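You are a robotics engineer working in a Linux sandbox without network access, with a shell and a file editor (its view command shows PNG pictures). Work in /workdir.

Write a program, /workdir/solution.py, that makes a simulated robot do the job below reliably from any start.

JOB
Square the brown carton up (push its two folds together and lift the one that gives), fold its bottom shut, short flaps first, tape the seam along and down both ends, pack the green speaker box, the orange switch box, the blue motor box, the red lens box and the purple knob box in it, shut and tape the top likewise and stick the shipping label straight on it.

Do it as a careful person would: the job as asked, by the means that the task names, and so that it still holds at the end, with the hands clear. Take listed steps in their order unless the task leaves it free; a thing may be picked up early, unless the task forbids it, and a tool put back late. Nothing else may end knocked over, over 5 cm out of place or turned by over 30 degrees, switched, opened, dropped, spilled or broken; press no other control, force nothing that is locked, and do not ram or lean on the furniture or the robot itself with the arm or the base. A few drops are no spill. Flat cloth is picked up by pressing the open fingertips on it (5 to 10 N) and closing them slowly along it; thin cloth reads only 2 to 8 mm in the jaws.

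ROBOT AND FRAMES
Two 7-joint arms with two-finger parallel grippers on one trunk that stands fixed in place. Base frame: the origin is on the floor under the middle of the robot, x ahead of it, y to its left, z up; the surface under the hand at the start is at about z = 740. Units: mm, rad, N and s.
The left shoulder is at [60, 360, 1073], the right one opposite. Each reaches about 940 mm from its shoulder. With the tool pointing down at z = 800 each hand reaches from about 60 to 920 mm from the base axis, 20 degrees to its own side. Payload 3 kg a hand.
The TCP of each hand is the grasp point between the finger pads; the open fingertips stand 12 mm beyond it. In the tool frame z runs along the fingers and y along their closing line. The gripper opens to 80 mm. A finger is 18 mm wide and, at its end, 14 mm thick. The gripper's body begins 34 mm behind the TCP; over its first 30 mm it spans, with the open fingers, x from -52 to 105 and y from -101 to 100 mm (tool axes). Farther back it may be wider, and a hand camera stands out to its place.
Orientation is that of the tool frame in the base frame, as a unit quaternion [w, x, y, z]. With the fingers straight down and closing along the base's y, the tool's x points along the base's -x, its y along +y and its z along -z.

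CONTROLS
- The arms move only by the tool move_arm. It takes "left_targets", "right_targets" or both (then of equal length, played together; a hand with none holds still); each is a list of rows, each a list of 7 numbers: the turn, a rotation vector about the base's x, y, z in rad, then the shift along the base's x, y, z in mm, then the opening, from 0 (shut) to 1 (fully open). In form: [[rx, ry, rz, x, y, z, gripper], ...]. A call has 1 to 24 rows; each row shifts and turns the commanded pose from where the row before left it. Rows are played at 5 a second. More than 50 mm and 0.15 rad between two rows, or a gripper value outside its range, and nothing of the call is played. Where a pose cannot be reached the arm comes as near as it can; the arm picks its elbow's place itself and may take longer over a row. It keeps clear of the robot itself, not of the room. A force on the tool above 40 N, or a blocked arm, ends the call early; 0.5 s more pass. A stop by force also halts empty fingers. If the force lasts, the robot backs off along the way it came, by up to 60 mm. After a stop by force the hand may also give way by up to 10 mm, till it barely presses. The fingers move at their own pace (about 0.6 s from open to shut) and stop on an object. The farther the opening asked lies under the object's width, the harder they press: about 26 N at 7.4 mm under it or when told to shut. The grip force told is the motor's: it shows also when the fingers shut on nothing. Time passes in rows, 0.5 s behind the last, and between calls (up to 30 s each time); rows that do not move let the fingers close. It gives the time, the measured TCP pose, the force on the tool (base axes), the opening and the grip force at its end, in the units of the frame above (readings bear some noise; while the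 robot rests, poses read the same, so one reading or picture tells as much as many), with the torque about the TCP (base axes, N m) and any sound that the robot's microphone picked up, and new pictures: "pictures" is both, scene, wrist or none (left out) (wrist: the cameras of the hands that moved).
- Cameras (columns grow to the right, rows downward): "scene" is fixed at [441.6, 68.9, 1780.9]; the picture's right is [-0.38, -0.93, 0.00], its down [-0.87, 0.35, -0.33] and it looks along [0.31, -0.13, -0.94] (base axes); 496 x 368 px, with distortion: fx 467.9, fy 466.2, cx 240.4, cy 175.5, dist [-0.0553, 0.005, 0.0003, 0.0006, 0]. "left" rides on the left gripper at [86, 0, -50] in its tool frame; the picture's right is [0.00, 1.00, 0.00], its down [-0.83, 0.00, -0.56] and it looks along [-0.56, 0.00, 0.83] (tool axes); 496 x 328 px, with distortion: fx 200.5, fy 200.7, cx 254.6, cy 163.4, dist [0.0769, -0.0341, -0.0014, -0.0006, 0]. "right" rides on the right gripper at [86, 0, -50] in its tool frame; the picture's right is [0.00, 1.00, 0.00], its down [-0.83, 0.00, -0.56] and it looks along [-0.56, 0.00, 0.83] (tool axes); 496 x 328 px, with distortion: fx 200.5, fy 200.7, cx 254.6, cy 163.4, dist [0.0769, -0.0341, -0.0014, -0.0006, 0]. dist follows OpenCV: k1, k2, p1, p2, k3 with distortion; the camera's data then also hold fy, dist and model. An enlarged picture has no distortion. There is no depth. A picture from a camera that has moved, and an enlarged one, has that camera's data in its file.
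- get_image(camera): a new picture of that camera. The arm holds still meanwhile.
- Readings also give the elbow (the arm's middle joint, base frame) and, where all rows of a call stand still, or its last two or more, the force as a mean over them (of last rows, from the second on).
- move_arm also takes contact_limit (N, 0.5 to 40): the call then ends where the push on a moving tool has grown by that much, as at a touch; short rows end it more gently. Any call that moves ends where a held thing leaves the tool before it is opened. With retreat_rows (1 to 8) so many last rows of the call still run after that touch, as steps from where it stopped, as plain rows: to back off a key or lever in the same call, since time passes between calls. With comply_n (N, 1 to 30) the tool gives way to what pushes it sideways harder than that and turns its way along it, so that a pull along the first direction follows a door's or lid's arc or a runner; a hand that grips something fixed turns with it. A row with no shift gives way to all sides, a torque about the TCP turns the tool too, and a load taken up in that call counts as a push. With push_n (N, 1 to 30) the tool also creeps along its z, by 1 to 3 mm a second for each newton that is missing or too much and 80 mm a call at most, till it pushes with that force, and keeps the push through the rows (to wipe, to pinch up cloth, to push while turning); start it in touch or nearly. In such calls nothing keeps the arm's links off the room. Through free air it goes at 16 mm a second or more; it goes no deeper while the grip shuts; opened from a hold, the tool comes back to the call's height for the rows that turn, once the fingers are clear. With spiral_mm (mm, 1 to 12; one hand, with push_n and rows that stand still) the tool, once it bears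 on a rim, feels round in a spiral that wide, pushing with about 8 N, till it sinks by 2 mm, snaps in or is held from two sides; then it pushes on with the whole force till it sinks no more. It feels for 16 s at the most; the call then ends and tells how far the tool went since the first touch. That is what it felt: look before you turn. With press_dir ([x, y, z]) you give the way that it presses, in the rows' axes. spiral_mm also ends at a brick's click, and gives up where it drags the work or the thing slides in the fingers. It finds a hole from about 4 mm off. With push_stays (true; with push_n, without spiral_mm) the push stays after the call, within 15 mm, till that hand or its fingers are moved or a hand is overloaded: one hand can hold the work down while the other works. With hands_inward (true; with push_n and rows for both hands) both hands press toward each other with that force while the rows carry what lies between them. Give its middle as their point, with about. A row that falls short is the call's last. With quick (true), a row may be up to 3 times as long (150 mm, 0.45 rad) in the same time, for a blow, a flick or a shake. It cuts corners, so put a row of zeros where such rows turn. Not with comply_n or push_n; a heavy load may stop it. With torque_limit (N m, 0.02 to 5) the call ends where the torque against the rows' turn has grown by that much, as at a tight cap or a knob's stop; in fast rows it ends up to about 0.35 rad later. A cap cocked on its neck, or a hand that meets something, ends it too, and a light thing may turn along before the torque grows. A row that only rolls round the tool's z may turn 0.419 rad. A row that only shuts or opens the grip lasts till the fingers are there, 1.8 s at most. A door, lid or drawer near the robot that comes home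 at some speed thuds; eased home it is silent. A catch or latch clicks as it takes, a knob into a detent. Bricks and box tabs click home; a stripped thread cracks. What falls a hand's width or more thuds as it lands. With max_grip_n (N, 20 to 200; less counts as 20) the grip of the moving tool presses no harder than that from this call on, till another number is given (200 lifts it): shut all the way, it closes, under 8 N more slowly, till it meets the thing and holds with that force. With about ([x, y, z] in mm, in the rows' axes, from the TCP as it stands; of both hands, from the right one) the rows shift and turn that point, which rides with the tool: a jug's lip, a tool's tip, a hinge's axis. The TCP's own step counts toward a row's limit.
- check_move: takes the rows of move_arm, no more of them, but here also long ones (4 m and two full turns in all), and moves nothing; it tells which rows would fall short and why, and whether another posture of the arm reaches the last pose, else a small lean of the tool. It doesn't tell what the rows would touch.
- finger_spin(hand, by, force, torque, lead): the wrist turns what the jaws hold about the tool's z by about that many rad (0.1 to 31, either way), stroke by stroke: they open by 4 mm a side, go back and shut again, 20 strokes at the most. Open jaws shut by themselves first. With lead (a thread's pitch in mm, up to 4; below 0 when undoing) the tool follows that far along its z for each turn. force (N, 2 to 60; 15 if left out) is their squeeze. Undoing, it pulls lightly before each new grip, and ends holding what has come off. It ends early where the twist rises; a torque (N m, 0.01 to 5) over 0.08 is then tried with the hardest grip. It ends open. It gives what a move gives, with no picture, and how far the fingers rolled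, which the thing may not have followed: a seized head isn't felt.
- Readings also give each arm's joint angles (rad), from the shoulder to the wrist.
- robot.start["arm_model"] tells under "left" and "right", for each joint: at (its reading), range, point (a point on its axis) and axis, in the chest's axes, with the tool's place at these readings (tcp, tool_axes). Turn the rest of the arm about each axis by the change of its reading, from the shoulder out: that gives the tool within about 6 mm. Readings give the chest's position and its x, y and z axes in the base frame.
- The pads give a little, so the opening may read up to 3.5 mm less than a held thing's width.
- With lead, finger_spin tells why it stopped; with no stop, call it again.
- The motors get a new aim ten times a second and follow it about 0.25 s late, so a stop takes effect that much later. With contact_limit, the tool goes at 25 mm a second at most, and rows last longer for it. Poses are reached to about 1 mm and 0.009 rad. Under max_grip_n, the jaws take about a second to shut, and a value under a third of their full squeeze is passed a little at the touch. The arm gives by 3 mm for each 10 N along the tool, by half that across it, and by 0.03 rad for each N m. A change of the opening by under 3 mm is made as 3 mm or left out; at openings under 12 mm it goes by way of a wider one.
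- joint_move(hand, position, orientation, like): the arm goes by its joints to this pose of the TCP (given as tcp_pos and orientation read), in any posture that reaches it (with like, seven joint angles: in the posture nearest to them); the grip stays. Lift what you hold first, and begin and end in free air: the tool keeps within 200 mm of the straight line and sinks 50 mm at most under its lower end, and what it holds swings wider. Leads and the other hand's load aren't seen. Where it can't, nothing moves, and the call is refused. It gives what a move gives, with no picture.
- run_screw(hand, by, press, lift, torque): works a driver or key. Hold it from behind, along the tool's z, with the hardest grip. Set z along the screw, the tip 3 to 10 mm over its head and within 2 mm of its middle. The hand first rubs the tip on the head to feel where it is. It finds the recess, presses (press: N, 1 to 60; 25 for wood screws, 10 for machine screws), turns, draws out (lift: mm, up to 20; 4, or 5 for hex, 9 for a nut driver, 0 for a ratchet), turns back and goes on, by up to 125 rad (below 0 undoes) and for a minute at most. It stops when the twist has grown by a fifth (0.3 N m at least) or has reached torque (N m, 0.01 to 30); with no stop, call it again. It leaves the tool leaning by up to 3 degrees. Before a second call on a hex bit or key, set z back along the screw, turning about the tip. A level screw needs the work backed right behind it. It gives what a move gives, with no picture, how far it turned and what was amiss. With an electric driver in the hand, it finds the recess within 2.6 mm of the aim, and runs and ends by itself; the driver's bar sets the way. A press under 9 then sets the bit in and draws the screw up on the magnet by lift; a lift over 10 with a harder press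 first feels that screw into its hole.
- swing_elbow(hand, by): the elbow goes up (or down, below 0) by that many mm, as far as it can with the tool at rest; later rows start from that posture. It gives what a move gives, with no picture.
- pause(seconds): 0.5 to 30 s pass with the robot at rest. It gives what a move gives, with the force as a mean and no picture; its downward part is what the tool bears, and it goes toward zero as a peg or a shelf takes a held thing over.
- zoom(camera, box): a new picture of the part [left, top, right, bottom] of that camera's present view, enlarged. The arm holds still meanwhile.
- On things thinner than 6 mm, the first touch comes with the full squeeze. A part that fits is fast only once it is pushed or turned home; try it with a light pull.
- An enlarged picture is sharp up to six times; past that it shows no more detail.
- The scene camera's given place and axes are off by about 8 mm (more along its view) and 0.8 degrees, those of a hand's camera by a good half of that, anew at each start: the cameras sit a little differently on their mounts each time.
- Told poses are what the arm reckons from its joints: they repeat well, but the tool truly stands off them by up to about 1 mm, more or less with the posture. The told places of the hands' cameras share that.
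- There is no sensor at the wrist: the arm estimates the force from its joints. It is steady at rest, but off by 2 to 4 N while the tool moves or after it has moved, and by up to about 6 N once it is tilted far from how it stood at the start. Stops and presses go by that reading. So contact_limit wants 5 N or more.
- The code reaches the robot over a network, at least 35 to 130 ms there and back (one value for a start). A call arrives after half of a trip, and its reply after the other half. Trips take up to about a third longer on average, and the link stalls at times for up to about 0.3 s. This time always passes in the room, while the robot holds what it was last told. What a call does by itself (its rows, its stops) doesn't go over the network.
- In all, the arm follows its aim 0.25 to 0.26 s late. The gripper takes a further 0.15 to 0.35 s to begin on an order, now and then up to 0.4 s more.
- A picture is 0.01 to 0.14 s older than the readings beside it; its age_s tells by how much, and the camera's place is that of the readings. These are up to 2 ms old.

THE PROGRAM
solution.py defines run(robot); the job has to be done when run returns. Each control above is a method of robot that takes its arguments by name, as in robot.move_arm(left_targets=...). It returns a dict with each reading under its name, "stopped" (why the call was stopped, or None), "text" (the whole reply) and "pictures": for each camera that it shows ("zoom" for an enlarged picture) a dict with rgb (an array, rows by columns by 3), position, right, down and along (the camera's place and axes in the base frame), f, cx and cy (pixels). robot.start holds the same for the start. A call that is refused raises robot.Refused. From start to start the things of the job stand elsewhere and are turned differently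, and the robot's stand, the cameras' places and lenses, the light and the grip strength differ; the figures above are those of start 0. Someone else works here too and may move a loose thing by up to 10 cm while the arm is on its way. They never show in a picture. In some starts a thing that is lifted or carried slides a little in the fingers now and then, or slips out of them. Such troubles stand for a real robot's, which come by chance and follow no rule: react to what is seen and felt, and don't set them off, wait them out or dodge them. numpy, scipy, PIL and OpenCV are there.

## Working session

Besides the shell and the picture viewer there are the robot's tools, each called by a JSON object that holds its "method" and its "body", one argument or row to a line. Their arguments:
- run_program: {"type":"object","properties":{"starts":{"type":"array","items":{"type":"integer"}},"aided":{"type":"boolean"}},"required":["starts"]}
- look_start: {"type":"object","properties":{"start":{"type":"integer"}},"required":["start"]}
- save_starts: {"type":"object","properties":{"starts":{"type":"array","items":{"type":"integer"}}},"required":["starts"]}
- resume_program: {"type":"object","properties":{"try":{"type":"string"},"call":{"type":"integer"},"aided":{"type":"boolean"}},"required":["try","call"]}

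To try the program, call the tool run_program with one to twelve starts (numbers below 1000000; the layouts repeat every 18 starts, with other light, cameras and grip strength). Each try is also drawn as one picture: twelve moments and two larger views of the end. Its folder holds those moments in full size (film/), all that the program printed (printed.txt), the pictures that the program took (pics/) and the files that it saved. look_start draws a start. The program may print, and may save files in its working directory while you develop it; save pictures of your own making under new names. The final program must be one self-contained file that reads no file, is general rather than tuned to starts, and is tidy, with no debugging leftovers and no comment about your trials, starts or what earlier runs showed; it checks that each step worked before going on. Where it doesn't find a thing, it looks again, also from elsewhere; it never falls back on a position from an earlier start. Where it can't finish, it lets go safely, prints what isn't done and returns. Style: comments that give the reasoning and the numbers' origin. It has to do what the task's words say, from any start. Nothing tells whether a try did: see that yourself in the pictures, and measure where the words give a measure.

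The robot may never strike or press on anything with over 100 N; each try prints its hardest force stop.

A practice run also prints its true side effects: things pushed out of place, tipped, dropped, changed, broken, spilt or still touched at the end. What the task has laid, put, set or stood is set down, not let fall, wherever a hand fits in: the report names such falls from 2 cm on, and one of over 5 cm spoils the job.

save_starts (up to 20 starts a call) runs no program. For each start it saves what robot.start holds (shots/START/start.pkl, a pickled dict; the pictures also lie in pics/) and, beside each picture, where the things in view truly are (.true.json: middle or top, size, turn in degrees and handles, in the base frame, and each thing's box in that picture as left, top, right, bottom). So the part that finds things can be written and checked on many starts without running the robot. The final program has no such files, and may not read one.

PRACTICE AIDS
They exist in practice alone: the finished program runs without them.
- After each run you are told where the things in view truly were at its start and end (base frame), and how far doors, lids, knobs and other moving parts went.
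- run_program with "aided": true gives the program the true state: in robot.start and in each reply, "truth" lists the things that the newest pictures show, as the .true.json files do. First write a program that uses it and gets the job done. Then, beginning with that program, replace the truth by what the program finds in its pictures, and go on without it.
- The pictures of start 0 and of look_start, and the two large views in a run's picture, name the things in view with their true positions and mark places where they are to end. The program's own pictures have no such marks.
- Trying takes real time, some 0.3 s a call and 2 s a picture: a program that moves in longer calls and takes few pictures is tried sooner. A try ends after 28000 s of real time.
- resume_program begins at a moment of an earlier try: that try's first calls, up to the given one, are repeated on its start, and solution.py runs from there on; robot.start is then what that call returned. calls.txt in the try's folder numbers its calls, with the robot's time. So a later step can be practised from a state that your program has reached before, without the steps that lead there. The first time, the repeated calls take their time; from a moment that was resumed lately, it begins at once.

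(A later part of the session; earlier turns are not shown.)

{"method": "run_program", "body": {
  "starts": [7,12,9,3],
  "aided": true
}}

```text
start 7: the program ran to its end; ended at 792 s after 437 calls; force stops 4, the hardest at 40 N; side effects: none; picture: runs/064_start7/film.png
truly, at the start (base frame, mm): brown carton middle [672.0, 37.0, 742.0], turned -91.0 degrees; green speaker box middle [613.0, 223.0, 757.0], turned -65.0 degrees; brown carton inside top [628.0, 37.0, 818.0], turned -91.0 degrees; orange switch box middle [602.0, 334.0, 757.0], turned -34.0 degrees; blue motor box middle [733.0, 201.0, 757.0], turned -168.0 degrees; red lens box middle [712.0, 387.0, 757.0], turned 113.0 degrees; purple knob box middle [868.0, 366.0, 757.0], turned 147.0 degrees; shipping label middle [894.0, -304.0, 815.0], turned -87.0 degrees; brown carton back bottom flap middle [582.0, -112.0, 751.0], turned to 0.0 degrees (shut 90.0, open 0.0); brown carton right bottom flap middle [586.0, -148.0, 744.0], turned to -0.0 degrees (shut 90.0, open 0.0); brown carton front bottom flap middle [583.0, 37.0, 742.0], turned to 0.0 degrees (shut 90.0, open 0.0); brown carton left bottom flap middle [588.0, 73.0, 748.0], turned to 0.0 degrees (shut 90.0, open 0.0); brown carton back wall middle [671.0, -113.0, 751.0], turned to 178.0 degrees (shut 90.0, open 0.0); brown carton left wall middle [673.0, 72.0, 748.0], turned to 2.0 degrees (shut 90.0, open 0.0)
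truly, at the end (base frame, mm): brown carton middle [588.0, -27.0, 866.0], turned -66.0 degrees; green speaker box middle [797.0, 268.0, 757.0], turned -155.0 degrees; brown carton inside top [658.0, 4.0, 911.0], turned -66.0 degrees; orange switch box middle [602.0, 334.0, 757.0], turned -34.0 degrees; blue motor box middle [695.0, 286.0, 757.0], turned -156.0 degrees; purple knob box middle [804.0, 366.0, 757.0], turned -155.0 degrees; shipping label middle [894.0, -304.0, 815.0], turned -87.0 degrees; brown carton right bottom flap middle [690.0, -65.0, 912.0], turned to 92.5 degrees (shut 90.0, open 0.0); brown carton right wall middle [705.0, -101.0, 866.0], turned to 88.0 degrees (shut 90.0, open 0.0); brown carton front bottom flap middle [616.0, -15.0, 940.0], turned to 52.8 degrees (shut 90.0, open 0.0); brown carton back bottom flap middle [704.0, 18.0, 941.0], turned to 50.9 degrees (shut 90.0, open 0.0); brown carton left bottom flap middle [629.0, 69.0, 914.0], turned to 88.6 degrees (shut 90.0, open 0.0); brown carton left wall middle [614.0, 104.0, 866.0], turned to 88.0 degrees (shut 90.0, open 0.0); brown carton right top flap middle [705.0, -101.0, 782.0], turned to 0.0 degrees (shut 90.0, open 0.0); red tape gun middle [724.0, -334.0, 769.0], turned 157.0 degrees; brown carton back wall middle [731.0, 31.0, 866.0], turned to 92.0 degrees (shut 90.0, open 0.0)
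truly, parts that move: brown carton back bottom flap turns from 90 (shut) to 0 (open) degrees: 0 at the start, -2.3 to 86.9 on the way, 50.9 at the end; brown carton right bottom flap turns from 90 (shut) to 0 (open) degrees: -0 at the start, -0 to 152.7 on the way, 92.5 at the end; brown carton front bottom flap turns from 90 (shut) to 0 (open) degrees: 0 at the start, 0 to 90 on the way, 52.8 at the end; brown carton left bottom flap turns from 90 (shut) to 0 (open) degrees: 0 at the start, 0 to 145.7 on the way, 88.6 at the end; brown carton back wall turns from 90 (shut) to 0 (open) degrees: 178 at the start, 45 to 178 on the way, 92 at the end; brown carton left wall turns from 90 (shut) to 0 (open) degrees: 2 at the start, 2 to 104.8 on the way, 88 at the end; brown carton back top flap turns from 90 (shut) to 0 (open) degrees: 0 at the start, 0 to 0.7 on the way, 0.7 at the end; brown carton left top flap turns from 90 (shut) to 0 (open) degrees: 0 at the start, 0 to 0 on the way, -0 at the end
Starting this step again: (out of reach)
DONE [] Bbf=50 Btf=0 fbf=52 ftf=0 lbf=88 ltf=0 lw=88 rbf=92 rtf=0 | [659.5   2.  866. ] [588. -27.] yaw -66.0 [ 894. -304.  815.  -87.    0.]
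DROP 1.9 [ 815.  -558.   772.   128.1  -20.5   90. ]
DROP 1.3 [ 824.  -386.   769.   118.8   -0.     0. ]
Starting this step again: (stopped in row 7 (right hand): the force on the tool passed its limit at 40 N (the readings are from after the stop); the 
Starting this step again: (stopped in row 6 (right hand): the force on the tool passed its limit at 40 N (the readings are from after the stop); the 
Starting this step again: (stopped in row 4 (right hand): the force on the tool passed its limit at 40 N (the readings are from after the stop); the 
Starting this step again: (stopped in row 5 (right hand): the force on the tool passed its limit at 40 N (the readings are from after the stop); the 
TROUBLE 437 Trouble('the tape gun could not be put back') [('put_gun_back', 1556), ('must', 1302)]

start 12: the program ran to its end; ended at 693 s after 394 calls; force stops 5, the hardest at 40 N; side effects: none; picture: runs/064_start12/film.png
truly, at the start (base frame, mm): brown carton middle [700.0, 65.0, 742.0], turned -90.0 degrees; green speaker box middle [649.0, 310.0, 757.0], turned -117.0 degrees; brown carton inside top [655.0, 65.0, 818.0], turned -90.0 degrees; orange switch box middle [640.0, 418.0, 757.0], turned 77.0 degrees; blue motor box middle [837.0, 366.0, 757.0], turned 125.0 degrees; red lens box middle [758.0, 228.0, 757.0], turned -175.0 degrees; purple knob box middle [539.0, 319.0, 757.0], turned 87.0 degrees; shipping label middle [870.0, -245.0, 815.0], turned -90.0 degrees; brown carton back bottom flap middle [611.0, -85.0, 751.0], turned to 0.0 degrees (shut 90.0, open 0.0); brown carton back wall middle [700.0, -85.0, 751.0], turned to 178.0 degrees (shut 90.0, open 0.0); brown carton back top flap middle [789.0, -85.0, 751.0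], turned to 0.0 degrees (shut 90.0, open 0.0); brown carton front bottom flap middle [611.0, 65.0, 742.0], turned to 0.0 degrees (shut 90.0, open 0.0); brown carton left bottom flap middle [615.0, 100.0, 748.0], turned to 0.0 degrees (shut 90.0, open 0.0); brown carton left wall middle [700.0, 100.0, 748.0], turned to 2.0 degrees (shut 90.0, open 0.0); brown carton front top flap middle [789.0, 65.0, 742.0], turned to 0.0 degrees (shut 90.0, open 0.0); brown carton left top flap middle [785.0, 100.0, 748.0], turned to 0.0 degrees (shut 90.0, open 0.0)
truly, at the end (base frame, mm): brown carton middle [563.0, -25.0, 866.0], turned -65.0 degrees; green speaker box middle [649.0, 310.0, 757.0], turned -117.0 degrees; brown carton inside top [633.0, 7.0, 911.0], turned -65.0 degrees; orange switch box middle [640.0, 418.0, 757.0], turned 77.0 degrees; blue motor box middle [755.0, 415.0, 757.0], turned 25.0 degrees; red lens box middle [817.0, 346.0, 757.0], turned -155.0 degrees; purple knob box middle [539.0, 319.0, 757.0], turned 87.0 degrees; shipping label middle [870.0, -245.0, 815.0], turned -90.0 degrees; brown carton right bottom flap middle [665.0, -61.0, 913.0], turned to 91.1 degrees (shut 90.0, open 0.0); brown carton front bottom flap middle [591.0, -12.0, 940.0], turned to 52.8 degrees (shut 90.0, open 0.0); brown carton right wall middle [680.0, -96.0, 866.0], turned to 88.6 degrees (shut 90.0, open 0.0); brown carton back bottom flap middle [677.0, 24.0, 941.0], turned to 51.0 degrees (shut 90.0, open 0.0); brown carton left bottom flap middle [602.0, 72.0, 913.0], turned to 90.7 degrees (shut 90.0, open 0.0); brown carton left wall middle [587.0, 107.0, 866.0], turned to 88.6 degrees (shut 90.0, open 0.0); brown carton right top flap middle [680.0, -96.0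, 782.0], turned to 0.0 degrees (shut 90.0, open 0.0); red tape gun middle [686.0, -339.0, 769.0], turned 160.0 degrees
truly, parts that move: brown carton back bottom flap turns from 90 (shut) to 0 (open) degrees: 0 at the start, -2 to 87.1 on the way, 51 at the end; brown carton back wall turns from 90 (shut) to 0 (open) degrees: 178 at the start, 45 to 178 on the way, 91.4 at the end; brown carton back top flap turns from 90 (shut) to 0 (open) degrees: 0 at the start, 0 to 1.3 on the way, 1.3 at the end; brown carton front bottom flap turns from 90 (shut) to 0 (open) degrees: 0 at the start, 0 to 90.1 on the way, 52.8 at the end; brown carton left bottom flap turns from 90 (shut) to 0 (open) degrees: 0 at the start, 0 to 149.8 on the way, 90.7 at the end; brown carton left wall turns from 90 (shut) to 0 (open) degrees: 2 at the start, 2 to 135 on the way, 88.6 at the end; brown carton front top flap turns from 90 (shut) to 0 (open) degrees: 0 at the start, 0 to 1.3 on the way, 0.6 at the end; brown carton left top flap turns from 90 (shut) to 0 (open) degrees: 0 at the start, 0 to 0 on the way, -0 at the end
DONE [] Bbf=51 Btf=1 fbf=52 ftf=0 lbf=90 ltf=0 lw=88 rbf=91 rtf=0 | [633.5   5.5 866. ] [563. -25.] yaw -65.0 [ 870. -245.  815.  -90.    0.]
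DROP 2.5 [ 842.  -451.   772.   129.8  -20.5   90. ]
DROP 1.3 [ 810.  -365.   769.   125.6    0.    -0. ]
Starting this step again: (stopped in row 4 (right hand): the force on the tool passed its limit at 40 N (the readings are from after the stop); the 
Starting this step again: (stopped in row 6 (right hand): the force on the tool passed its limit at 40 N (the readings are from after the stop); the 
Starting this step again: (stopped in row 4 (right hand): the force on the tool passed its limit at 40 N (the readings are from after the stop); the 
TROUBLE 394 Trouble('the tape gun could not be put back') [('put_gun_back', 1556), ('must', 1302)]

start 9: the program ran to its end; ended at 873 s after 508 calls; force stops 0; side effects: none; picture: runs/064_start9/film.png
truly, at the start (base frame, mm): brown carton middle [682.0, -68.0, 742.0], turned -77.0 degrees; green speaker box middle [624.0, 160.0, 757.0], turned 40.0 degrees; brown carton inside top [639.0, -77.0, 818.0], turned -77.0 degrees; orange switch box middle [859.0, 228.0, 757.0], turned 3.0 degrees; blue motor box middle [717.0, 139.0, 757.0], turned -88.0 degrees; red lens box middle [755.0, 339.0, 757.0], turned -88.0 degrees; purple knob box middle [834.0, 114.0, 757.0], turned 76.0 degrees; shipping label middle [947.0, -366.0, 815.0], turned -105.0 degrees; brown carton back bottom flap middle [628.0, -233.0, 751.0], turned to 0.0 degrees (shut 90.0, open 0.0); brown carton back wall middle [715.0, -214.0, 751.0], turned to 178.0 degrees (shut 90.0, open 0.0); brown carton front bottom flap middle [596.0, -87.0, 742.0], turned to 0.0 degrees (shut 90.0, open 0.0); brown carton left bottom flap middle [592.0, -52.0, 748.0], turned to 0.0 degrees (shut 90.0, open 0.0); brown carton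 left wall middle [675.0, -33.0, 748.0], turned to 2.0 degrees (shut 90.0, open 0.0); brown carton back top flap middle [802.0, -194.0, 751.0], turned to 0.0 degrees (shut 90.0, open 0.0); brown carton front top flap middle [769.0, -48.0, 742.0], turned to 0.0 degrees (shut 90.0, open 0.0); brown carton left top flap middle [757.0, -15.0, 748.0], turned to 0.0 degrees (shut 90.0, open 0.0)
truly, at the end (base frame, mm): brown carton middle [589.0, -29.0, 866.0], turned -65.0 degrees; green speaker box middle [625.0, 379.0, 757.0], turned 25.0 degrees; brown carton inside top [659.0, 4.0, 911.0], turned -65.0 degrees; orange switch box middle [857.0, 248.0, 757.0], turned -22.0 degrees; blue motor box middle [816.0, 348.0, 757.0], turned -155.0 degrees; red lens box middle [725.0, 379.0, 757.0], turned -155.0 degrees; purple knob box middle [696.0, 289.0, 757.0], turned 25.0 degrees; shipping label middle [947.0, -366.0, 815.0], turned -105.0 degrees; brown carton right bottom flap middle [692.0, -65.0, 913.0], turned to 90.2 degrees (shut 90.0, open 0.0); brown carton front bottom flap middle [617.0, -16.0, 941.0], turned to 52.2 degrees (shut 90.0, open 0.0); brown carton right wall middle [707.0, -100.0, 866.0], turned to 88.2 degrees (shut 90.0, open 0.0); brown carton back bottom flap middle [704.0, 19.0, 941.0], turned to 51.8 degrees (shut 90.0, open 0.0); brown carton left bottom flap middle [628.0, 68.0, 912.0], turned to 92.4 degrees (shut 90.0, open 0.0); brown carton left wall middle [613.0, 103.0, 866.0], turned to 88.2 degrees (shut 90.0, open 0.0); red tape gun middle [708.0, -305.0, 789.0], turned -149.0 degrees; brown carton right top flap middle [707.0, -100.0, 782.0], turned to 0.0 degrees (shut 90.0, open 0.0)
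truly, parts that move: brown carton back bottom flap turns from 90 (shut) to 0 (open) degrees: 0 at the start, -2.3 to 88.4 on the way, 51.8 at the end; brown carton back wall turns from 90 (shut) to 0 (open) degrees: 178 at the start, 45 to 178 on the way, 91.8 at the end; brown carton front bottom flap turns from 90 (shut) to 0 (open) degrees: 0 at the start, 0 to 89.2 on the way, 52.2 at the end; brown carton left bottom flap turns from 90 (shut) to 0 (open) degrees: 0 at the start, 0 to 152.6 on the way, 92.4 at the end; brown carton left wall turns from 90 (shut) to 0 (open) degrees: 2 at the start, 2 to 135 on the way, 88.2 at the end; brown carton back top flap turns from 90 (shut) to 0 (open) degrees: 0 at the start, 0 to 1.7 on the way, 1.7 at the end; brown carton front top flap turns from 90 (shut) to 0 (open) degrees: 0 at the start, 0 to 1.6 on the way, 0.6 at the end; brown carton left top flap turns from 90 (shut) to 0 (open) degrees: 0 at the start, 0 to 0 on the way, -0 at the end
DONE [] Bbf=51 Btf=1 fbf=52 ftf=0 lbf=92 ltf=0 lw=88 rbf=90 rtf=0 | [660.    1.5 866. ] [589. -29.] yaw -65.0 [ 947. -366.  815. -105.    0.]
DROP 2.5 [ 745.  -304.   908.   112.5   48.2   90. ]
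Starting this step again: the fingers missed the fallen tape gun
DROP 0.5 [ 743.  -407.   769.   103.9   -0.     0. ]
DROP 3.0 [ 788.  -257.   772.  -149.   -20.6   90. ]
Starting this step again: (stopped in row 8 (right hand): the force on the tool changed by as much as was asked; the commanded pose now lies on the r
Starting this step again: (stopped in row 8 (right hand): the force on the tool changed by as much as was asked; the commanded pose now lies on the r
Starting this step again: (stopped in row 8 (right hand): the force on the tool changed by as much as was asked; the commanded pose now lies on the r
Starting this step again: (stopped in row 8 (right hand): the force on the tool changed by as much as was asked; the commanded pose now lies on the r
Starting this step again: (stopped in row 8 (right hand): the force on the tool changed by as much as was asked; the commanded pose now lies on the r
Starting this step again: (stopped in row 8 (right hand): the force on the tool changed by as much as was asked; the commanded pose now lies on the r
Starting this step again: (stopped in row 8 (right hand): the force on the tool changed by as much as was asked; the commanded pose now lies on the r
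Starting this step again: (stopped in row 8 (right hand): the force on the tool changed by as much as was asked; the commanded pose now lies on the r
TROUBLE 508 Trouble('the tape gun could not be put back') [('put_gun_back', 1556), ('must', 1302)]

start 3: the program ran to its end; ended at 689 s after 357 calls; force stops 0; side effects: none; picture: runs/064_start3/film.png
truly, at the start (base frame, mm): brown carton middle [660.0, -35.0, 742.0], turned -92.0 degrees; green speaker box middle [651.0, 144.0, 757.0], turned -73.0 degrees; brown carton inside top [615.0, -34.0, 818.0], turned -92.0 degrees; orange switch box middle [777.0, 283.0, 757.0], turned 9.0 degrees; blue motor box middle [630.0, 250.0, 757.0], turned -9.0 degrees; red lens box middle [625.0, 378.0, 757.0], turned -11.0 degrees; purple knob box middle [786.0, 170.0, 757.0], turned -60.0 degrees; shipping label middle [887.0, -343.0, 815.0], turned -88.0 degrees; brown carton back wall middle [656.0, -185.0, 751.0], turned to 178.0 degrees (shut 90.0, open 0.0); brown carton back bottom flap middle [567.0, -182.0, 751.0], turned to 0.0 degrees (shut 90.0, open 0.0); brown carton back top flap middle [745.0, -187.0, 751.0], turned to 0.0 degrees (shut 90.0, open 0.0); brown carton front bottom flap middle [571.0, -32.0, 742.0], turned to 0.0 degrees (shut 90.0, open 0.0); brown carton left wall middle [661.0, 0.0, 748.0], turned to 2.0 degrees (shut 90.0, open 0.0); brown carton left bottom flap middle [576.0, 3.0, 748.0], turned to 0.0 degrees (shut 90.0, open 0.0); brown carton front top flap middle [749.0, -37.0, 742.0], turned to 0.0 degrees (shut 90.0, open 0.0); brown carton left top flap middle [746.0, -2.0, 748.0], turned to 0.0 degrees (shut 90.0, open 0.0)
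truly, at the end (base frame, mm): brown carton middle [583.0, -27.0, 866.0], turned -69.0 degrees; green speaker box middle [816.0, 348.0, 757.0], turned -156.0 degrees; brown carton inside top [655.0, 0.0, 911.0], turned -69.0 degrees; blue motor box middle [696.0, 288.0, 757.0], turned 25.0 degrees; purple knob box middle [785.0, 259.0, 757.0], turned -155.0 degrees; shipping label middle [887.0, -343.0, 815.0], turned -88.0 degrees; brown carton right wall middle [696.0, -108.0, 866.0], turned to 87.4 degrees (shut 90.0, open 0.0); brown carton right bottom flap middle [684.0, -72.0, 907.0], turned to 99.4 degrees (shut 90.0, open 0.0); brown carton left wall middle [616.0, 102.0, 866.0], turned to 87.4 degrees (shut 90.0, open 0.0); brown carton left bottom flap middle [628.0, 66.0, 908.0], turned to 98.2 degrees (shut 90.0, open 0.0); red tape gun middle [684.0, -385.0, 769.0], turned 58.0 degrees; brown carton back bottom flap middle [729.0, 21.0, 955.0], turned to 0.3 degrees (shut 90.0, open 0.0); brown carton front bottom flap middle [583.0, -27.0, 955.0], turned to 0.1 degrees (shut 90.0, open 0.0); brown carton right top flap middle [695.0, -108.0, 782.0], turned to 0.0 degrees (shut 90.0, open 0.0); brown carton back wall middle [729.0, 21.0, 866.0], turned to 92.6 degrees (shut 90.0, open 0.0); brown carton left top flap middle [616.0, 102.0, 782.0], turned to -0.0 degrees (shut 90.0, open 0.0)
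truly, parts that move: brown carton back wall turns from 90 (shut) to 0 (open) degrees: 178 at the start, 45 to 178 on the way, 92.6 at the end; brown carton back bottom flap turns from 90 (shut) to 0 (open) degrees: 0 at the start, -2.2 to 0.4 on the way, 0.3 at the end; brown carton back top flap turns from 90 (shut) to 0 (open) degrees: 0 at the start, -0.1 to 1 on the way, 1 at the end; brown carton front bottom flap turns from 90 (shut) to 0 (open) degrees: 0 at the start, 0 to 0.1 on the way, 0.1 at the end; brown carton left wall turns from 90 (shut) to 0 (open) degrees: 2 at the start, 2 to 104.6 on the way, 87.4 at the end; brown carton left bottom flap turns from 90 (shut) to 0 (open) degrees: 0 at the start, 0 to 148.4 on the way, 98.2 at the end; brown carton front top flap turns from 90 (shut) to 0 (open) degrees: 0 at the start, 0 to 0.8 on the way, 0.8 at the end; brown carton left top flap turns from 90 (shut) to 0 (open) degrees: 0 at the start, 0 to 0 on the way, -0 at the end
TROUBLE 203 Trouble('the short flaps do not stay in') [('<lambda>', 1634), ('shut', 1494), ('must', 1302)]
DROP 0.5 [ 743.  -415.   769.   107.1    0.    -0. ]
DROP 2.5 [ 738.  -316.   908.   118.1   48.7   90. ]
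Starting this step again: the fingers missed the fallen tape gun
Starting this step again: (stopped in row 13 (right hand): the held thing left the tool; the commanded pose is now the measured one)
TROUBLE 356 Trouble('the robot refused: it found no way there; nothing moved') [('put_gun_back', 1556), ('must', 1301), ('until', 1295)]
```

```bash
cd /workdir; for s in 7 12; do echo "=== $s"; sed -n '/^DONE/,$p' runs/064_start$s/log.txt | grep -v "fallen L.* [12] \[" | grep -v "^      left" | sed 's/L \[[^]]*\] //' | cut -c1-190; done
```

```text
=== 7
DONE [] Bbf=50 Btf=0 fbf=52 ftf=0 lbf=88 ltf=0 lw=88 rbf=92 rtf=0 | [659.5   2.  866. ] [588. -27.] yaw -66.0 [ 894. -304.  815.  -87.    0.]
200 gun R [1.2 2.3 1.2]  [ 689.8 -488.    -5.8] 0.9925373134328358 [ 687. -487.   -6.] [ 0.84  0.91 -1.34  1.85  1.43  1.06  1.84]
203 gun gripped R [ 1.3 -0.3  1.2]  22.0 [ 0.7   1.22 -1.01  1.77  1.82  0.78  1.83]
   ! 212 stopped in row 4 (right hand): the held thing left the tool; the commanded pose is now the measured one []
      right [ 670.5 -299.1 1060.3] F [0.8 0.8 1. ] T [-0.   0.   0.3] q 1.25 0.77 -1.47 1.78 0.79 1.35 -0.39
DROP 1.9 [ 815.  -558.   772.   128.1  -20.5   90. ]
224 fallen R [0.6 0.6 0.1]  3 [ 815.  -558.   772.   128.1  -20.5   90. ] 1.00 [ 815.  -558.   772.   128.1  -20.5   90. ]
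230 fallen gun gripped R [1.1 0.5 1.8]  53.9
236 toppled R [-1.1  1.   0.8] 
245 fallen R [-0.7  1.2 -0.5]  3 [ 559.  -459.   769.     8.2    0.    -0. ] 1.00 [ 559.  -459.   769.     8.2    0.    -0. ]
251 gun R [-0.5  1.2  3.9]  [ 561.4 -458.9    8.2] 0.9925373134328358 [ 559. -459.    8.] [ 1.32  0.79 -1.63  2.33  1.44  1.    1.66]
254 gun gripped R [ 1.6 -0.5  0.4]  22.0 [ 0.98  1.07 -1.06  2.23  2.01  0.81  1.55]
260 put back R [1.4 0.8 0.9] 
268 fallen R [0.9 2.8 1.7]  3 [ 688.  -497.   769.     4.9    0.    -0. ] 1.00 [ 688.  -497.   769.     4.9    0.    -0. ]
274 gun R [0.8 0.5 0.3]  [ 690.3 -497.1    5.5] 0.9925373134328358 [ 688. -497.    5.] [ 0.84  0.91 -1.34  1.85  1.43  1.06  1.84]
277 gun gripped R [-0.2  1.6  0.2]  22.0 [ 0.69  1.22 -1.    1.77  1.81  0.79  1.82]
DROP 1.3 [ 824.  -386.   769.   118.8   -0.     0. ]
297 fallen R [1.  0.6 3.2]  3 [ 824.  -386.   769.   118.8   -0.     0. ] 1.00 [ 824.  -386.   769.   118.8   -0.     0. ]
   ! 302 stopped in row 7 (right hand): the force on the tool changed by as much as was asked; the commanded pose now l []
      right [ 748.5 -279.2  812.9] F [0.5 1.4 1.4] T [-0.1  0.2 -0.1] q 0.15 0.7 -0.04 1.88 -0.09 0.22 0.21
   ! 303 stopped in row 7 (right hand): the force on the tool passed its limit at 40 N (the readings are from after the []
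      right [ 709.5 -309.5  808.8] F [ 0.8 -0.4  3.5] T [0.1 0.4 0. ] q 0.08 0.63 -0.01 2.05 -0.09 0.11 0.17
Starting this step again: a move was cut short (stopped in row 7 (right hand): the force on the tool passed its limit at 40 N (the readings are from after the stop); the commanded pose is no
317 fallen R [0.8 0.6 0.8]  3 [ 821.  -386.   769.   120.8   -0.     0. ] 1.00 [ 821.  -386.   769.   120.8   -0.     0. ]
   ! 322 stopped in row 7 (right hand): the force on the tool changed by as much as was asked; the commanded pose now l []
      right [ 741.4 -282.   812.9] F [0.9 2.8 3.8] T [-0.3  0.3  0. ] q 0.14 0.69 -0.03 1.91 -0.1 0.2 0.22
   ! 323 stopped in row 6 (right hand): the force on the tool passed its limit at 40 N (the readings are from after the []
      right [ 706.1 -312.3  808.7] F [-0.5  1.7  2.3] T [-0.1  0.1 -0.1] q 0.08 0.62 -0.01 2.06 -0.11 0.11 0.17
Starting this step again: a move was cut short (stopped in row 6 (right hand): the force on the tool passed its limit at 40 N (the readings are from after the stop); the commanded pose is no
337 fallen R [-0.1 -1.3  0.9]  3 [ 821.  -386.   769.   120.9    0.    -0. ] 1.00 [ 821.  -386.   769.   120.9    0.    -0. ]
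   ! 342 stopped in row 7 (right hand): the force on the tool changed by as much as was asked; the commanded pose now l []
      right [ 741.4 -282.4  812.8] F [0.4 1.2 5.3] T [-0.2  0.3 -0. ] q 0.14 0.69 -0.03 1.91 -0.1 0.2 0.21
343 dragged R [2.2 1.9 1.7] 
352 fallen R [1.9 1.7 3.6]  3 [ 821.  -384.   769.   122.2    0.    -0. ] 1.00 [ 821.  -384.   769.   122.2    0.    -0. ]
   ! 357 stopped in row 7 (right hand): the force on the tool changed by as much as was asked; the commanded pose now l []
      right [ 739.5 -282.1  812.7] F [0.7 0.7 1.4] T [-0.1  0.2  0.1] q 0.14 0.69 -0.03 1.92 -0.09 0.19 0.21
358 dragged R [4.6 4.2 8.9] 
367 fallen R [0.5 2.  1.3]  3 [ 822.  -377.   769.   131.5    0.    -0. ] 1.00 [ 822.  -377.   769.   131.5    0.    -0. ]
   ! 372 stopped in row 8 (right hand): the force on the tool changed by as much as was asked; the commanded pose now l []
      right [ 724.5 -289.3  812.8] F [1.8 1.2 2.1] T [ 0.   0.3 -0. ] q 0.14 0.65 -0.04 1.98 -0.1 0.16 0.21
   ! 373 stopped in row 4 (right hand): the force on the tool passed its limit at 40 N (the readings are from after the []
      right [ 710.5 -303.   812.8] F [1.6 0.7 3.1] T [ 0.1  0.3 -0. ] q 0.11 0.62 -0.03 2.05 -0.1 0.12 0.19
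Starting this step again: a move was cut short (stopped in row 4 (right hand): the force on the tool passed its limit at 40 N (the readings are from after the stop); the commanded pose is no
387 fallen R [0.  1.5 0.9]  3 [ 823.  -371.   769.   138.5    0.    -0. ] 1.00 [ 823.  -371.   769.   138.5    0.    -0. ]
   ! 392 stopped in row 7 (right hand): the force on the tool changed by as much as was asked; the commanded pose now l []
      right [ 716.2 -295.7  812.7] F [2.8 1.5 2.8] T [-0.1  0.4  0. ] q 0.12 0.64 -0.03 2.02 -0.1 0.14 0.2
393 dragged R [ 1.2  1.8 11.2] 
402 fallen R [-0.7  1.1  3.3]  3 [ 819.  -360.   769.   151.3    0.    -0. ] 1.00 [ 819.  -360.   769.   151.3    0.    -0. ]
   ! 407 stopped in row 7 (right hand): the force on the tool changed by as much as was asked; the commanded pose now l []
      right [ 697.5 -310.9  813. ] F [1.5 1.5 1.4] T [-0.1  0.3  0. ] q 0.09 0.6 -0.03 2.1 -0.12 0.1 0.19
   ! 408 stopped in row 5 (right hand): the force on the tool passed its limit at 40 N (the readings are from after the []
      right [ 682.2 -328.8  813.2] F [1.4 1.  1. ] T [ 0.   0.4 -0. ] q 0.04 0.57 -0.01 2.16 -0.12 0.05 0.16
Starting this step again: a move was cut short (stopped in row 5 (right hand): the force on the tool passed its limit at 40 N (the readings are from after the stop); the commanded pose is no
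422 fallen R [1.3 0.2 1.7]  3 [ 816.  -356.   769.   156.4    0.    -0. ] 1.00 [ 816.  -356.   769.   156.4    0.    -0. ]
   ! 427 stopped in row 7 (right hand): the force on the tool changed by as much as was asked; the commanded pose now l []
      right [ 690.3 -317.3  812.7] F [1.9 0.9 1.7] T [-0.   0.2  0. ] q 0.09 0.58 -0.03 2.13 -0.09 0.08 0.16
428 dragged R [-0.3  0.7  8.9] 
437 fallen R [ 0.8 -1.   1.9]  3 [ 817. -355.  769.  157.    0.   -0.] 1.00 [ 817. -355.  769.  157.    0.   -0.]
TROUBLE 437 Trouble('the tape gun could not be put back') [('put_gun_back', 1556), ('must', 1302)]
=== 12
DONE [] Bbf=51 Btf=1 fbf=52 ftf=0 lbf=90 ltf=0 lw=88 rbf=91 rtf=0 | [633.5   5.5 866. ] [563. -25.] yaw -65.0 [ 870. -245.  815.  -90.    0.]
162 gun R [-1.2  1.4 -1.8]  [ 585.1 -437.3   10.4] 0.975 [ 585. -439.   10.] [ 1.29  0.8  -1.58  2.26  1.42  1.    1.69]
165 gun gripped R [ 0.5  0.3 -1. ]  22.2 [ 0.99  1.09 -1.05  2.16  1.99  0.8   1.59]
   ! 174 stopped in row 4 (right hand): the held thing left the tool; the commanded pose is now the measured one []
      right [ 671.6 -299.1 1060.3] F [-0.9  0.5  0.4] T [-0.1 -0.1 -0.1] q 1.25 0.86 -1.52 1.77 0.87 1.41 -0.44
DROP 2.5 [ 842.  -451.   772.   129.8  -20.5   90. ]
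186 fallen R [ 1.7 -0.8 -1.4]  3 [ 842.  -451.   772.   129.8  -20.5   90. ] 1.00 [ 842.  -451.   772.   129.8  -20.5   90. ]
192 fallen gun gripped R [-0.3 -0.   1.6]  54.2
198 toppled R [2.1 0.1 0.6] 
207 fallen R [ 0.9 -1.3 -0.1]  3 [ 535.  -454.   769.     9.5    0.    -0. ] 1.00 [ 535.  -454.   769.     9.5    0.    -0. ]
213 gun R [ 0.1  1.8 -0.9]  [ 535.3 -452.4    9.7] 0.9833333333333333 [ 535. -454.    9.] [ 1.41  0.78 -1.71  2.4   1.43  1.01  1.63]
216 gun gripped R [ 0.7  1.1 -0.5]  22.2 [ 1.04  1.04 -1.07  2.31  2.05  0.81  1.48]
222 put back R [ 0.2  1.8 -4. ] 
230 fallen R [0.8 1.3 0.8]  3 [ 585.  -438.   769.    10.9   -0.     0. ] 1.00 [ 585.  -438.   769.    10.9   -0.     0. ]
236 gun R [-0.1  1.6 -1.3]  [ 584.8 -436.4   11.1] 0.9833333333333333 [ 585. -438.   11.] [ 1.29  0.8  -1.57  2.25  1.44  1.    1.69]
239 gun gripped R [-0.4  2.6 -0.4]  22.2 [ 1.    1.09 -1.05  2.17  1.99  0.79  1.58]
DROP 1.3 [ 810.  -365.   769.   125.6    0.    -0. ]
259 fallen R [1.7 1.5 0. ]  3 [ 810.  -365.   769.   125.6    0.    -0. ] 1.00 [ 810.  -365.   769.   125.6    0.    -0. ]
   ! 264 stopped in row 7 (right hand): the force on the tool passed its limit at 40 N (the readings are from after the []
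      right [ 722.1 -268.8  812.8] F [ 0.2  1.5 -2.3] T [-0.1 -0.  -0.1] q 0.18 0.65 -0.05 1.98 -0.13 0.16 0.27
265 dragged R [ 0.5  2.  -2. ] 
274 fallen R [ 1.4  1.8 -0.3]  3 [ 812.  -365.   769.   122.2    0.    -0. ] 1.00 [ 812.  -365.   769.   122.2    0.    -0. ]
   ! 279 stopped in row 7 (right hand): the force on the tool passed its limit at 40 N (the readings are from after the []
      right [ 729.6 -263.2  812.7] F [-0.3 -0.2 -1.9] T [-0. -0.  0.] q 0.17 0.67 -0.04 1.95 -0.15 0.18 0.29
280 dragged R [1.5 0.8 9.4] 
289 fallen R [-1.1  0.3 -0.1]  3 [ 811.  -355.   769.   135.5    0.    -0. ] 1.00 [ 811.  -355.   769.   135.5    0.    -0. ]
   ! 294 stopped in row 7 (right hand): the force on the tool changed by as much as was asked; the commanded pose now l []
      right [ 707.4 -275.4  812.6] F [ 0.6  0.2 -0.2] T [-0.   0.1  0.1] q 0.17 0.62 -0.05 2.04 -0.13 0.13 0.26
   ! 295 stopped in row 4 (right hand): the force on the tool passed its limit at 40 N (the readings are from after the []
      right [ 693.8 -288.7  813. ] F [ 0.   3.  -1.4] T [-0.2 -0.1  0.1] q 0.14 0.6 -0.04 2.11 -0.13 0.08 0.24
Starting this step again: a move was cut short (stopped in row 4 (right hand): the force on the tool passed its limit at 40 N (the readings are from after the stop); the commanded pose is no
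309 fallen R [ 0.5  1.  -0.6]  3 [ 809.  -353.   769.   141.5    0.    -0. ] 1.00 [ 809.  -353.   769.   141.5    0.    -0. ]
   ! 314 stopped in row 7 (right hand): the force on the tool changed by as much as was asked; the commanded pose now l []
      right [ 698.6 -283.9  812.7] F [-0.5  2.2 -0.7] T [-0.3 -0.1  0.1] q 0.16 0.6 -0.04 2.08 -0.13 0.11 0.25
   ! 315 stopped in row 6 (right hand): the force on the tool passed its limit at 40 N (the readings are from after the []
      right [ 672.3 -311.8  812.8] F [ 0.4  1.6 -1.3] T [-0.1 -0.1  0. ] q 0.09 0.55 -0.02 2.19 -0.13 0.04 0.21
Starting this step again: a move was cut short (stopped in row 6 (right hand): the force on the tool passed its limit at 40 N (the readings are from after the stop); the commanded pose is no
329 fallen R [0.6 0.2 0.1]  3 [ 805. -342.  769.  154.    0.   -0.] 1.00 [ 805. -342.  769.  154.    0.   -0.]
   ! 334 stopped in row 7 (right hand): the force on the tool changed by as much as was asked; the commanded pose now l []
      right [ 681.8 -297.9  812.6] F [-0.3  1.1 -1.5] T [-0.  -0.2 -0.1] q 0.14 0.57 -0.05 2.15 -0.1 0.08 0.21
335 dragged R [ 8.1  8.8 20.9] 
344 fallen R [-0.4  0.6 -0.5]  3 [ 794.  -345.   769.   158.2    0.    -0. ] 1.00 [ 794.  -345.   769.   158.2    0.    -0. ]
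   ! 349 stopped in row 7 (right hand): the force on the tool changed by as much as was asked; the commanded pose now l []
      right [ 668.4 -309.7  812.7] F [ 0.4 -0.7  0.2] T [0.1 0.2 0.1] q 0.1 0.55 -0.04 2.2 -0.14 0.05 0.22
   ! 350 stopped in row 4 (right hand): the force on the tool passed its limit at 40 N (the readings are from after the []
      right [ 645.1 -333.5  813.5] F [ 2.8  0.7 -2.8] T [-0.1  0.2  0.1] q 0.03 0.5 -0.0 2.3 -0.14 -0.02 0.18
Starting this step again: a move was cut short (stopped in row 4 (right hand): the force on the tool passed its limit at 40 N (the readings are from after the stop); the commanded pose is no
364 fallen R [ 0.5  1.2 -1.7]  3 [ 794.  -344.   769.   158.2    0.    -0. ] 1.00 [ 794.  -344.   769.   158.2    0.    -0. ]
   ! 369 stopped in row 7 (right hand): the force on the tool changed by as much as was asked; the commanded pose now l []
      right [ 667.4 -308.9  812.7] F [ 0.9  0.2 -0.7] T [0.1 0.1 0.2] q 0.1 0.54 -0.03 2.2 -0.18 0.05 0.25
370 dragged R [ 6.  10.3 16.2] 
379 fallen R [ 0.3  1.  -0.7]  3 [ 780.  -355.   769.   160.1   -0.     0. ] 1.00 [ 780.  -355.   769.   160.1   -0.     0. ]
   ! 384 stopped in row 7 (right hand): the force on the tool changed by as much as was asked; the commanded pose now l []
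      right [ 652.6 -324.4  812.7] F [-2.2  1.6  1. ] T [-0.2 -0.1 -0. ] q 0.08 0.52 -0.03 2.26 -0.09 0.02 0.14
385 dragged R [10.7  4.  15.2] 
394 fallen R [ 1.8 -0.1 -1.2]  3 [ 780.  -355.   769.   160.1   -0.     0. ] 1.00 [ 780.  -355.   769.   160.1   -0.     0. ]
TROUBLE 394 Trouble('the tape gun could not be put back') [('put_gun_back', 1556), ('must', 1302)]
```

```bash
cd /workdir; for s in 9 3; do echo "=== $s"; sed -n '/^DROP/,$p' runs/064_start$s/log.txt | grep -v "fallen L.* [12] \[" | grep -v "^      left" | sed 's/L \[[^]]*\] //' | cut -c1-170 | head -36; done; grep -n "see\|shorts" runs/064_start3/log.txt | sed 's/L \[[^]]*\] R \[[^]]*\]//' | cut -c1-200 | tail -8; grep -B3 -A3 "out of reach" runs/064_start7/log.txt | head -12 | cut -c1-200
```

```text
=== 9
DROP 2.5 [ 745.  -304.   908.   112.5   48.2   90. ]
209 fallen R [2.3 1.1 0. ]  3 [ 745.  -304.   908.   112.5   48.2   90. ] 1.00 [ 745.  -304.   908.   112.5   48.2   90. ]
215 fallen gun gripped R [1.5 1.3 1.9]  4.0
Starting this step again: the fingers missed the fallen tape gun
230 fallen R [2.4 0.7 1.1]  3 [ 773.  -440.   772.   111.9  -20.5   90. ] 1.00 [ 773.  -440.   772.   111.9  -20.5   90. ]
236 fallen gun gripped R [1.9 0.8 1.3]  54.0
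242 toppled R [ 2.3 -0.8 -0.7] 
251 fallen R [1.7 1.1 1. ]  3 [ 563.  -461.   769.    10.1   -0.     0. ] 1.00 [ 563.  -461.   769.    10.1   -0.     0. ]
257 gun R [2.5 1.6 0.1]  [ 562.7 -460.4   10.6] 0.9917355371900827 [ 563. -461.   10.] [ 1.29  0.79 -1.62  2.31  1.43  1.02  1.63]
260 gun gripped R [3.  2.4 1.1]  22.0 [ 0.97  1.06 -1.06  2.22  2.01  0.81  1.49]
266 put back R [ 2.5  1.2 -0.8] 
274 fallen R [1.7 0.5 1. ]  3 [ 634.  -539.   769.    11.4   -0.     0. ] 1.00 [ 634.  -539.   769.    11.4   -0.     0. ]
280 gun R [2.4 2.9 0.6]  [ 633.5 -539.6   12.2] 1.0 [ 634. -539.   11.] [ 0.86  0.82 -1.4   1.99  1.4   1.1   1.61]
283 gun gripped R [3.8 0.9 1.1]  22.0 [ 0.66  1.12 -1.    1.93  1.86  0.85  1.52]
DROP 0.5 [ 743.  -407.   769.   103.9   -0.     0. ]
303 fallen R [ 2.   0.7 -0.2]  3 [ 743.  -407.   769.   103.9   -0.     0. ] 1.00 [ 743.  -407.   769.   103.9   -0.     0. ]
309 gun R [-0.2  0.4 -0.2]  [ 743.  -408.1  103.8] 0.84251968503937 [ 743. -407.  103.] [ 0.55  0.89 -1.04  1.33  1.03  1.7   0.61]
312 gun gripped R [2.3 0.9 0.6]  22.0 [ 0.52  1.16 -0.88  1.44  1.29  1.37  0.62]
318 put back R [2.3 2.  0.4] 
326 fallen R [2.4 1.8 0.7]  3 [ 635.  -540.   769.    12.5    0.    -0. ] 1.00 [ 635.  -540.   769.    12.5    0.    -0. ]
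332 gun R [ 2.7  2.2 -0.1]  [ 635.8 -539.6   13.5] 1.0 [ 635. -540.   12.] [ 0.86  0.83 -1.4   1.98  1.4   1.12  1.59]
335 gun gripped R [3.1 1.  0.2]  22.0 [ 0.66  1.12 -1.    1.92  1.85  0.86  1.5 ]
   ! 344 stopped in row 4 (right hand): the held thing left the tool; the commanded pose is now the measured one []
      right [ 671.3 -300.2 1061.3] F [3.2 1.8 0.2] T [-0.   0.2  0. ] q 1.21 0.6 -1.34 1.79 0.62 1.25 -0.29
DROP 3.0 [ 788.  -257.   772.  -149.   -20.6   90. ]
356 fallen R [ 1.2 -0.6  0.2]  3 [ 788.  -257.   772.  -149.   -20.6   90. ] 1.00 [ 788.  -257.   772.  -149.   -20.6   90. ]
   ! 361 stopped in row 8 (right hand): the force on the tool changed by as much as was asked; the commanded pose now l []
      right [ 675.1 -322.8  839.5] F [ 0.  -1.4  3.1] T [ 0.   0.2 -0. ] q 0.01 0.53 0.05 1.96 -0.05 0.66 -0.45
Starting this step again: a move was cut short (stopped in row 8 (right hand): the force on the tool changed by as much as was asked; the commanded pose now lies on the r
375 fallen R [1.2 0.5 0.5]  3 [ 788.  -257.   772.  -149.   -20.6   90. ] 1.00 [ 788.  -257.   772.  -149.   -20.6   90. ]
   ! 380 stopped in row 8 (right hand): the force on the tool changed by as much as was asked; the commanded pose now l []
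      right [ 675.6 -322.9  839.8] F [ 0.3 -0.7  1.3] T [0.1 0.2 0. ] q 0.01 0.53 0.05 1.96 -0.05 0.66 -0.44
Starting this step again: a move was cut short (stopped in row 8 (right hand): the force on the tool changed by as much as was asked; the commanded pose now lies on the r
394 fallen R [ 2.7  1.8 -1.3]  3 [ 788.  -257.   772.  -149.   -20.6   90. ] 1.00 [ 788.  -257.   772.  -149.   -20.6   90. ]
   ! 399 stopped in row 8 (right hand): the force on the tool changed by as much as was asked; the commanded pose now l []
      right [ 675.  -323.   839.5] F [2.  0.4 1.3] T [0.1 0.2 0.1] q 0.0 0.53 0.06 1.96 -0.05 0.66 -0.44
=== 3
DROP 0.5 [ 743.  -415.   769.   107.1    0.    -0. ]
232 fallen R [-0.1 -0.6 -1.7]  3 [ 743.  -415.   769.   107.1    0.    -0. ] 1.00 [ 743.  -415.   769.   107.1    0.    -0. ]
   ! 237 stopped in row 7 (right hand): the force on the tool changed by as much as was asked; the commanded pose now l []
      right [ 690.2 -295.4  812.8] F [0.5 0.9 0.9] T [-0.1 -0.2  0.3] q 0.14 0.59 -0.05 2.12 -0.1 0.09 0.21
238 dragged R [ 0.8  6.7 13.7] 
247 fallen R [ 0.6 -0.4 -1.3]  3 [ 736.  -440.   769.   111.4    0.    -0. ] 1.00 [ 736.  -440.   769.   111.4    0.    -0. ]
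253 gun R [ 2.8 -0.9 -0.9]  [ 736.  -439.5  111.6] 1.0 [ 736. -440.  111.] [ 0.51  0.9  -1.05  1.31  0.98  1.76  0.45]
256 gun gripped R [2.3 1.9 1. ]  22.0 [ 0.47  1.16 -0.88  1.43  1.21  1.41  0.47]
262 put back R [-0.1  1.2 -0.7] 
270 fallen R [ 0.3 -0.9  0.3]  3 [ 621.  -511.   769.     2.6   -0.     0. ] 1.00 [ 621.  -511.   769.     2.6   -0.     0. ]
276 gun R [0.9 1.1 0.8]  [ 622.5 -512.4    3.1] 0.9916666666666667 [ 621. -511.    2.] [ 1.    0.85 -1.46  2.08  1.44  1.03  1.76]
279 gun gripped R [0.8 2.1 1.3]  22.0 [ 0.77  1.14 -1.02  1.99  1.91  0.79  1.68]
DROP 2.5 [ 738.  -316.   908.   118.1   48.7   90. ]
300 fallen R [-0.2 -1.7 -0.5]  3 [ 738.  -316.   908.   118.1   48.7   90. ] 1.00 [ 738.  -316.   908.   118.1   48.7   90. ]
306 fallen gun gripped R [2.5 2.3 0.7]  6.5
Starting this step again: the fingers missed the fallen tape gun
321 fallen R [ 0.8 -1.8 -0.1]  3 [ 813.  -433.   772.   127.6  -20.6   90. ] 1.00 [ 813.  -433.   772.   127.6  -20.6   90. ]
327 fallen gun gripped R [0.8 0.7 1.1]  54.0
333 toppled R [ 2.2 -1.8  1.3] 
342 fallen R [-0.1 -0.7 -0.8]  3 [ 557.  -464.   769.     7.4    0.    -0. ] 1.00 [ 557.  -464.   769.     7.4    0.    -0. ]
348 gun R [ 0.3  1.5 -0.9]  [ 558.7 -465.     8.6] 1.0 [ 557. -464.    8.] [ 1.31  0.79 -1.64  2.33  1.43  1.    1.66]
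351 gun gripped R [ 0.5  0.3 -1.7]  22.0 [ 0.97  1.06 -1.06  2.23  2.01  0.81  1.52]
   ! 353 stopped in row 13 (right hand): the held thing left the tool; the commanded pose is now the measured one []
      right [ 682.9 -414.9  803.7] F [1.9 0.2 1.2] T [-0.2  0.2  0. ] q 0.74 1.09 -1.1 1.84 1.56 1.32 0.83
Starting this step again: a move was cut short (stopped in row 13 (right hand): the held thing left the tool; the commanded pose is now the measured one)
TROUBLE 356 Trouble('the robot refused: it found no way there; nothing moved') [('put_gun_back', 1556), ('must', 1301), ('until', 1295)]
30:159 shorts   Bbf=0 Btf=0 fbf=0 ftf=0 lbf=145 ltf=0 lw=86 rbf=154 rtf=0 | [651.5   2.5 866. ] [580. -26.] yaw -65.0
31:167 see   0 [654.3  -2.2 113.7  40.3  49.7  -0.2   0.1] 0.93 0.88 0.89 0.85 Bbf=0 Btf=0 fbf=0 ftf=0 lbf=95 ltf=0 lw=87 rbf=96 rtf=0 | [652.5   1.  866. ] [581. -27.] yaw -66.0
32:171 shorts   Bbf=0 Btf=0 fbf=0 ftf=0 lbf=148 ltf=0 lw=87 rbf=157 rtf=0 | [652.5   1.  866. ] [581. -27.] yaw -66.0
33:179 see   0 [654.6  -3.8 112.7  36.   53.4  -0.5   0. ] 0.93 0.93 0.93 0.93 Bbf=0 Btf=0 fbf=0 ftf=0 lbf=100 ltf=0 lw=87 rbf=101 rtf=0 | [654.   0. 866.] [582. -27.] yaw -67.0
34:183 shorts   Bbf=0 Btf=0 fbf=0 ftf=0 lbf=147 ltf=0 lw=86 rbf=158 rtf=0 | [654.5   0.  866. ] [582. -26.] yaw -67.0
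35:191 see   0 [656.   -4.9 111.8  41.3  95.   -0.3   0.5] 0.92 0.92 0.92 0.92 Bbf=0 Btf=0 fbf=0 ftf=0 lbf=98 ltf=0 lw=87 rbf=99 rtf=0 | [655.5  -1.5 866. ] [583. -27.] yaw -68.0
36:195 shorts   Bbf=0 Btf=0 fbf=0 ftf=0 lbf=148 ltf=0 lw=87 rbf=157 rtf=0 | [655.5  -1.5 866. ] [583. -27.] yaw -68.0
37:203 see   0 [656.8  -6.3 110.6  41.4  79.9  -0.5   0.3] 0.94 0.94 0.94 0.94 Bbf=0 Btf=0 fbf=0 ftf=0 lbf=98 ltf=0 lw=87 rbf=99 rtf=0 | [656.  -3. 866.] [583. -27.] yaw -69.0
   ! 67  ['row 11 (row 11: the arm is stretched; short by 3.0 mm and 0.105 rad)']
      left [837.9 309.2 919.1] F [-0.7  0.4  0.1] T [ 0.1 -0.2 -0.2] q 0.12 1.26 0.15 0.45 -0.52 1.6 -1.16
      right [ 669.7 -300.1 1060.1] F [1.5 0.3 0.3] T [0.  0.3 0. ] q 0.02 0.2 0.09 1.84 -0.02 1.1 0.11
Starting this step again: a move was cut short (out of reach)
   ! 68  ['row 2 (row 2: the arm is stretched; short by 12.0 mm and 0.0 rad)']
      left [837.1 306.3 930.9] F [-0.1 -0.4 -1.3] T [ 0.2 -0.  -0.2] q 0.13 1.25 0.14 0.44 -0.51 1.61 -1.17
      right [ 669.7 -300.  1060.1] F [1.8 0.5 0.9] T [-0.   0.4  0. ] q 0.02 0.2 0.09 1.84 -0.02 1.1 0.11
```

```bash
cd /workdir; tail -8 runs/064_start3/calls.txt | cut -c1-420; tail -5 runs/064_start3/log.txt | cut -c1-200; grep -n -B6 "found no way" runs/063_start0/log.txt | cut -c1-200 | head -30
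```

```text
349 673.6 s move_arm
350 675.7 s move_arm
351 677.3 s move_arm
352 678.7 s move_arm
353 681.8 s move_arm
354 683.4 s move_arm
355 684.8 s move_arm
356 688.6 s move_arm
   ! 353 stopped in row 13 (right hand): the held thing left the tool; the commanded pose is now the measured one []
      left [ 670.6  299.9 1060. ] F [ 0.   0.1 -1. ] T [0.1 0.  0. ] q 0.07 0.2 0.03 1.83 -0.01 1.1 0.1
      right [ 682.9 -414.9  803.7] F [1.9 0.2 1.2] T [-0.2  0.2  0. ] q 0.74 1.09 -1.1 1.84 1.56 1.32 0.83
Starting this step again: a move was cut short (stopped in row 13 (right hand): the held thing left the tool; the commanded pose is now the measured one)
TROUBLE 356 Trouble('the robot refused: it found no way there; nothing moved') [('put_gun_back', 1556), ('must', 1301), ('until', 1295)]
145-702 search L [ 0.2  1.  -0.1] R [-2.8 -1.5 -2. ]  tape gun (None, 0.0)
146-704 search L [0.  0.5 1.5] R [-3.8 -0.8 -0.3]  tape gun (array([ 936.9, -276.4,  138.7]), 0.5454545454545454)
147-706 search L [0.2 0.4 0. ] R [-4.1 -1.5 -2.1]  tape gun (array([ 936.9, -276.4,  138.7]), 0.5454545454545454)
148-708 search L [0.8 0.7 1.5] R [-3.3 -2.5 -3.5]  tape gun (array([ 896.7, -336.9,  127.4]), 0.6463414634146342)
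149-716 held L [0.8 0.8 5.7] R [-3.2 -2.3 -1.2]  Bbf=89 Btf=0 fbf=90 ftf=0 lbf=89 ltf=0 lw=87 rbf=91 rtf=15 | [659.5  -5.5 866. ] [729.  27.] yaw 117.0
150-717 glance L [0.8 0.8 5.7] R [-3.2 -2.3 -1.2]  [662.3  -8.6 117.4  90.   90.   86.9  89.6] 0.84 Bbf=89 Btf=0 fbf=90 ftf=0 lbf=89 ltf=0 lw=87 rbf=91 rtf=15 | [659.5  -5.5 866. ] [729.  27.] yaw 117
151:Starting this step again: the robot refused: it found no way there; nothing moved
--
154-740 search L [-0.9  0.9  0.2] R [-2.2 -1.5 -1.1]  tape gun (array([ 897.8, -336.3,  128.6]), 0.45864661654135336)
155-742 search L [-0.3 -0.2  0.4] R [-3.5 -2.2 -1.7]  tape gun (array([ 897.8, -336.3,  128.6]), 0.45864661654135336)
156-744 search L [ 0.3 -0.2  0.7] R [-2.  -0.8 -1.5]  tape gun (array([ 897.8, -336.3,  128.6]), 0.45864661654135336)
157-746 search L [0.4 0.8 0.9] R [-2.2 -1.7 -3.7]  tape gun (array([ 896.4, -334.1,  129.2]), 0.6538461538461539)
158-754 held L [-2.9  0.3  8.3] R [-3.6 -3.3 -2.6]  Bbf=89 Btf=0 fbf=89 ftf=0 lbf=89 ltf=0 lw=87 rbf=91 rtf=15 | [659.5  -5.5 866. ] [729.  27.] yaw 117.0
159-755 glance L [-2.9  0.3  8.3] R [-3.6 -3.3 -2.6]  [662.4  -8.6 117.2  90.4  90.   96.8  89.9] 0.82 Bbf=89 Btf=0 fbf=89 ftf=0 lbf=89 ltf=0 lw=87 rbf=91 rtf=15 | [659.5  -5.5 866. ] [729.  27.] yaw 
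160:Starting this step again: the robot refused: it found no way there; nothing moved
```

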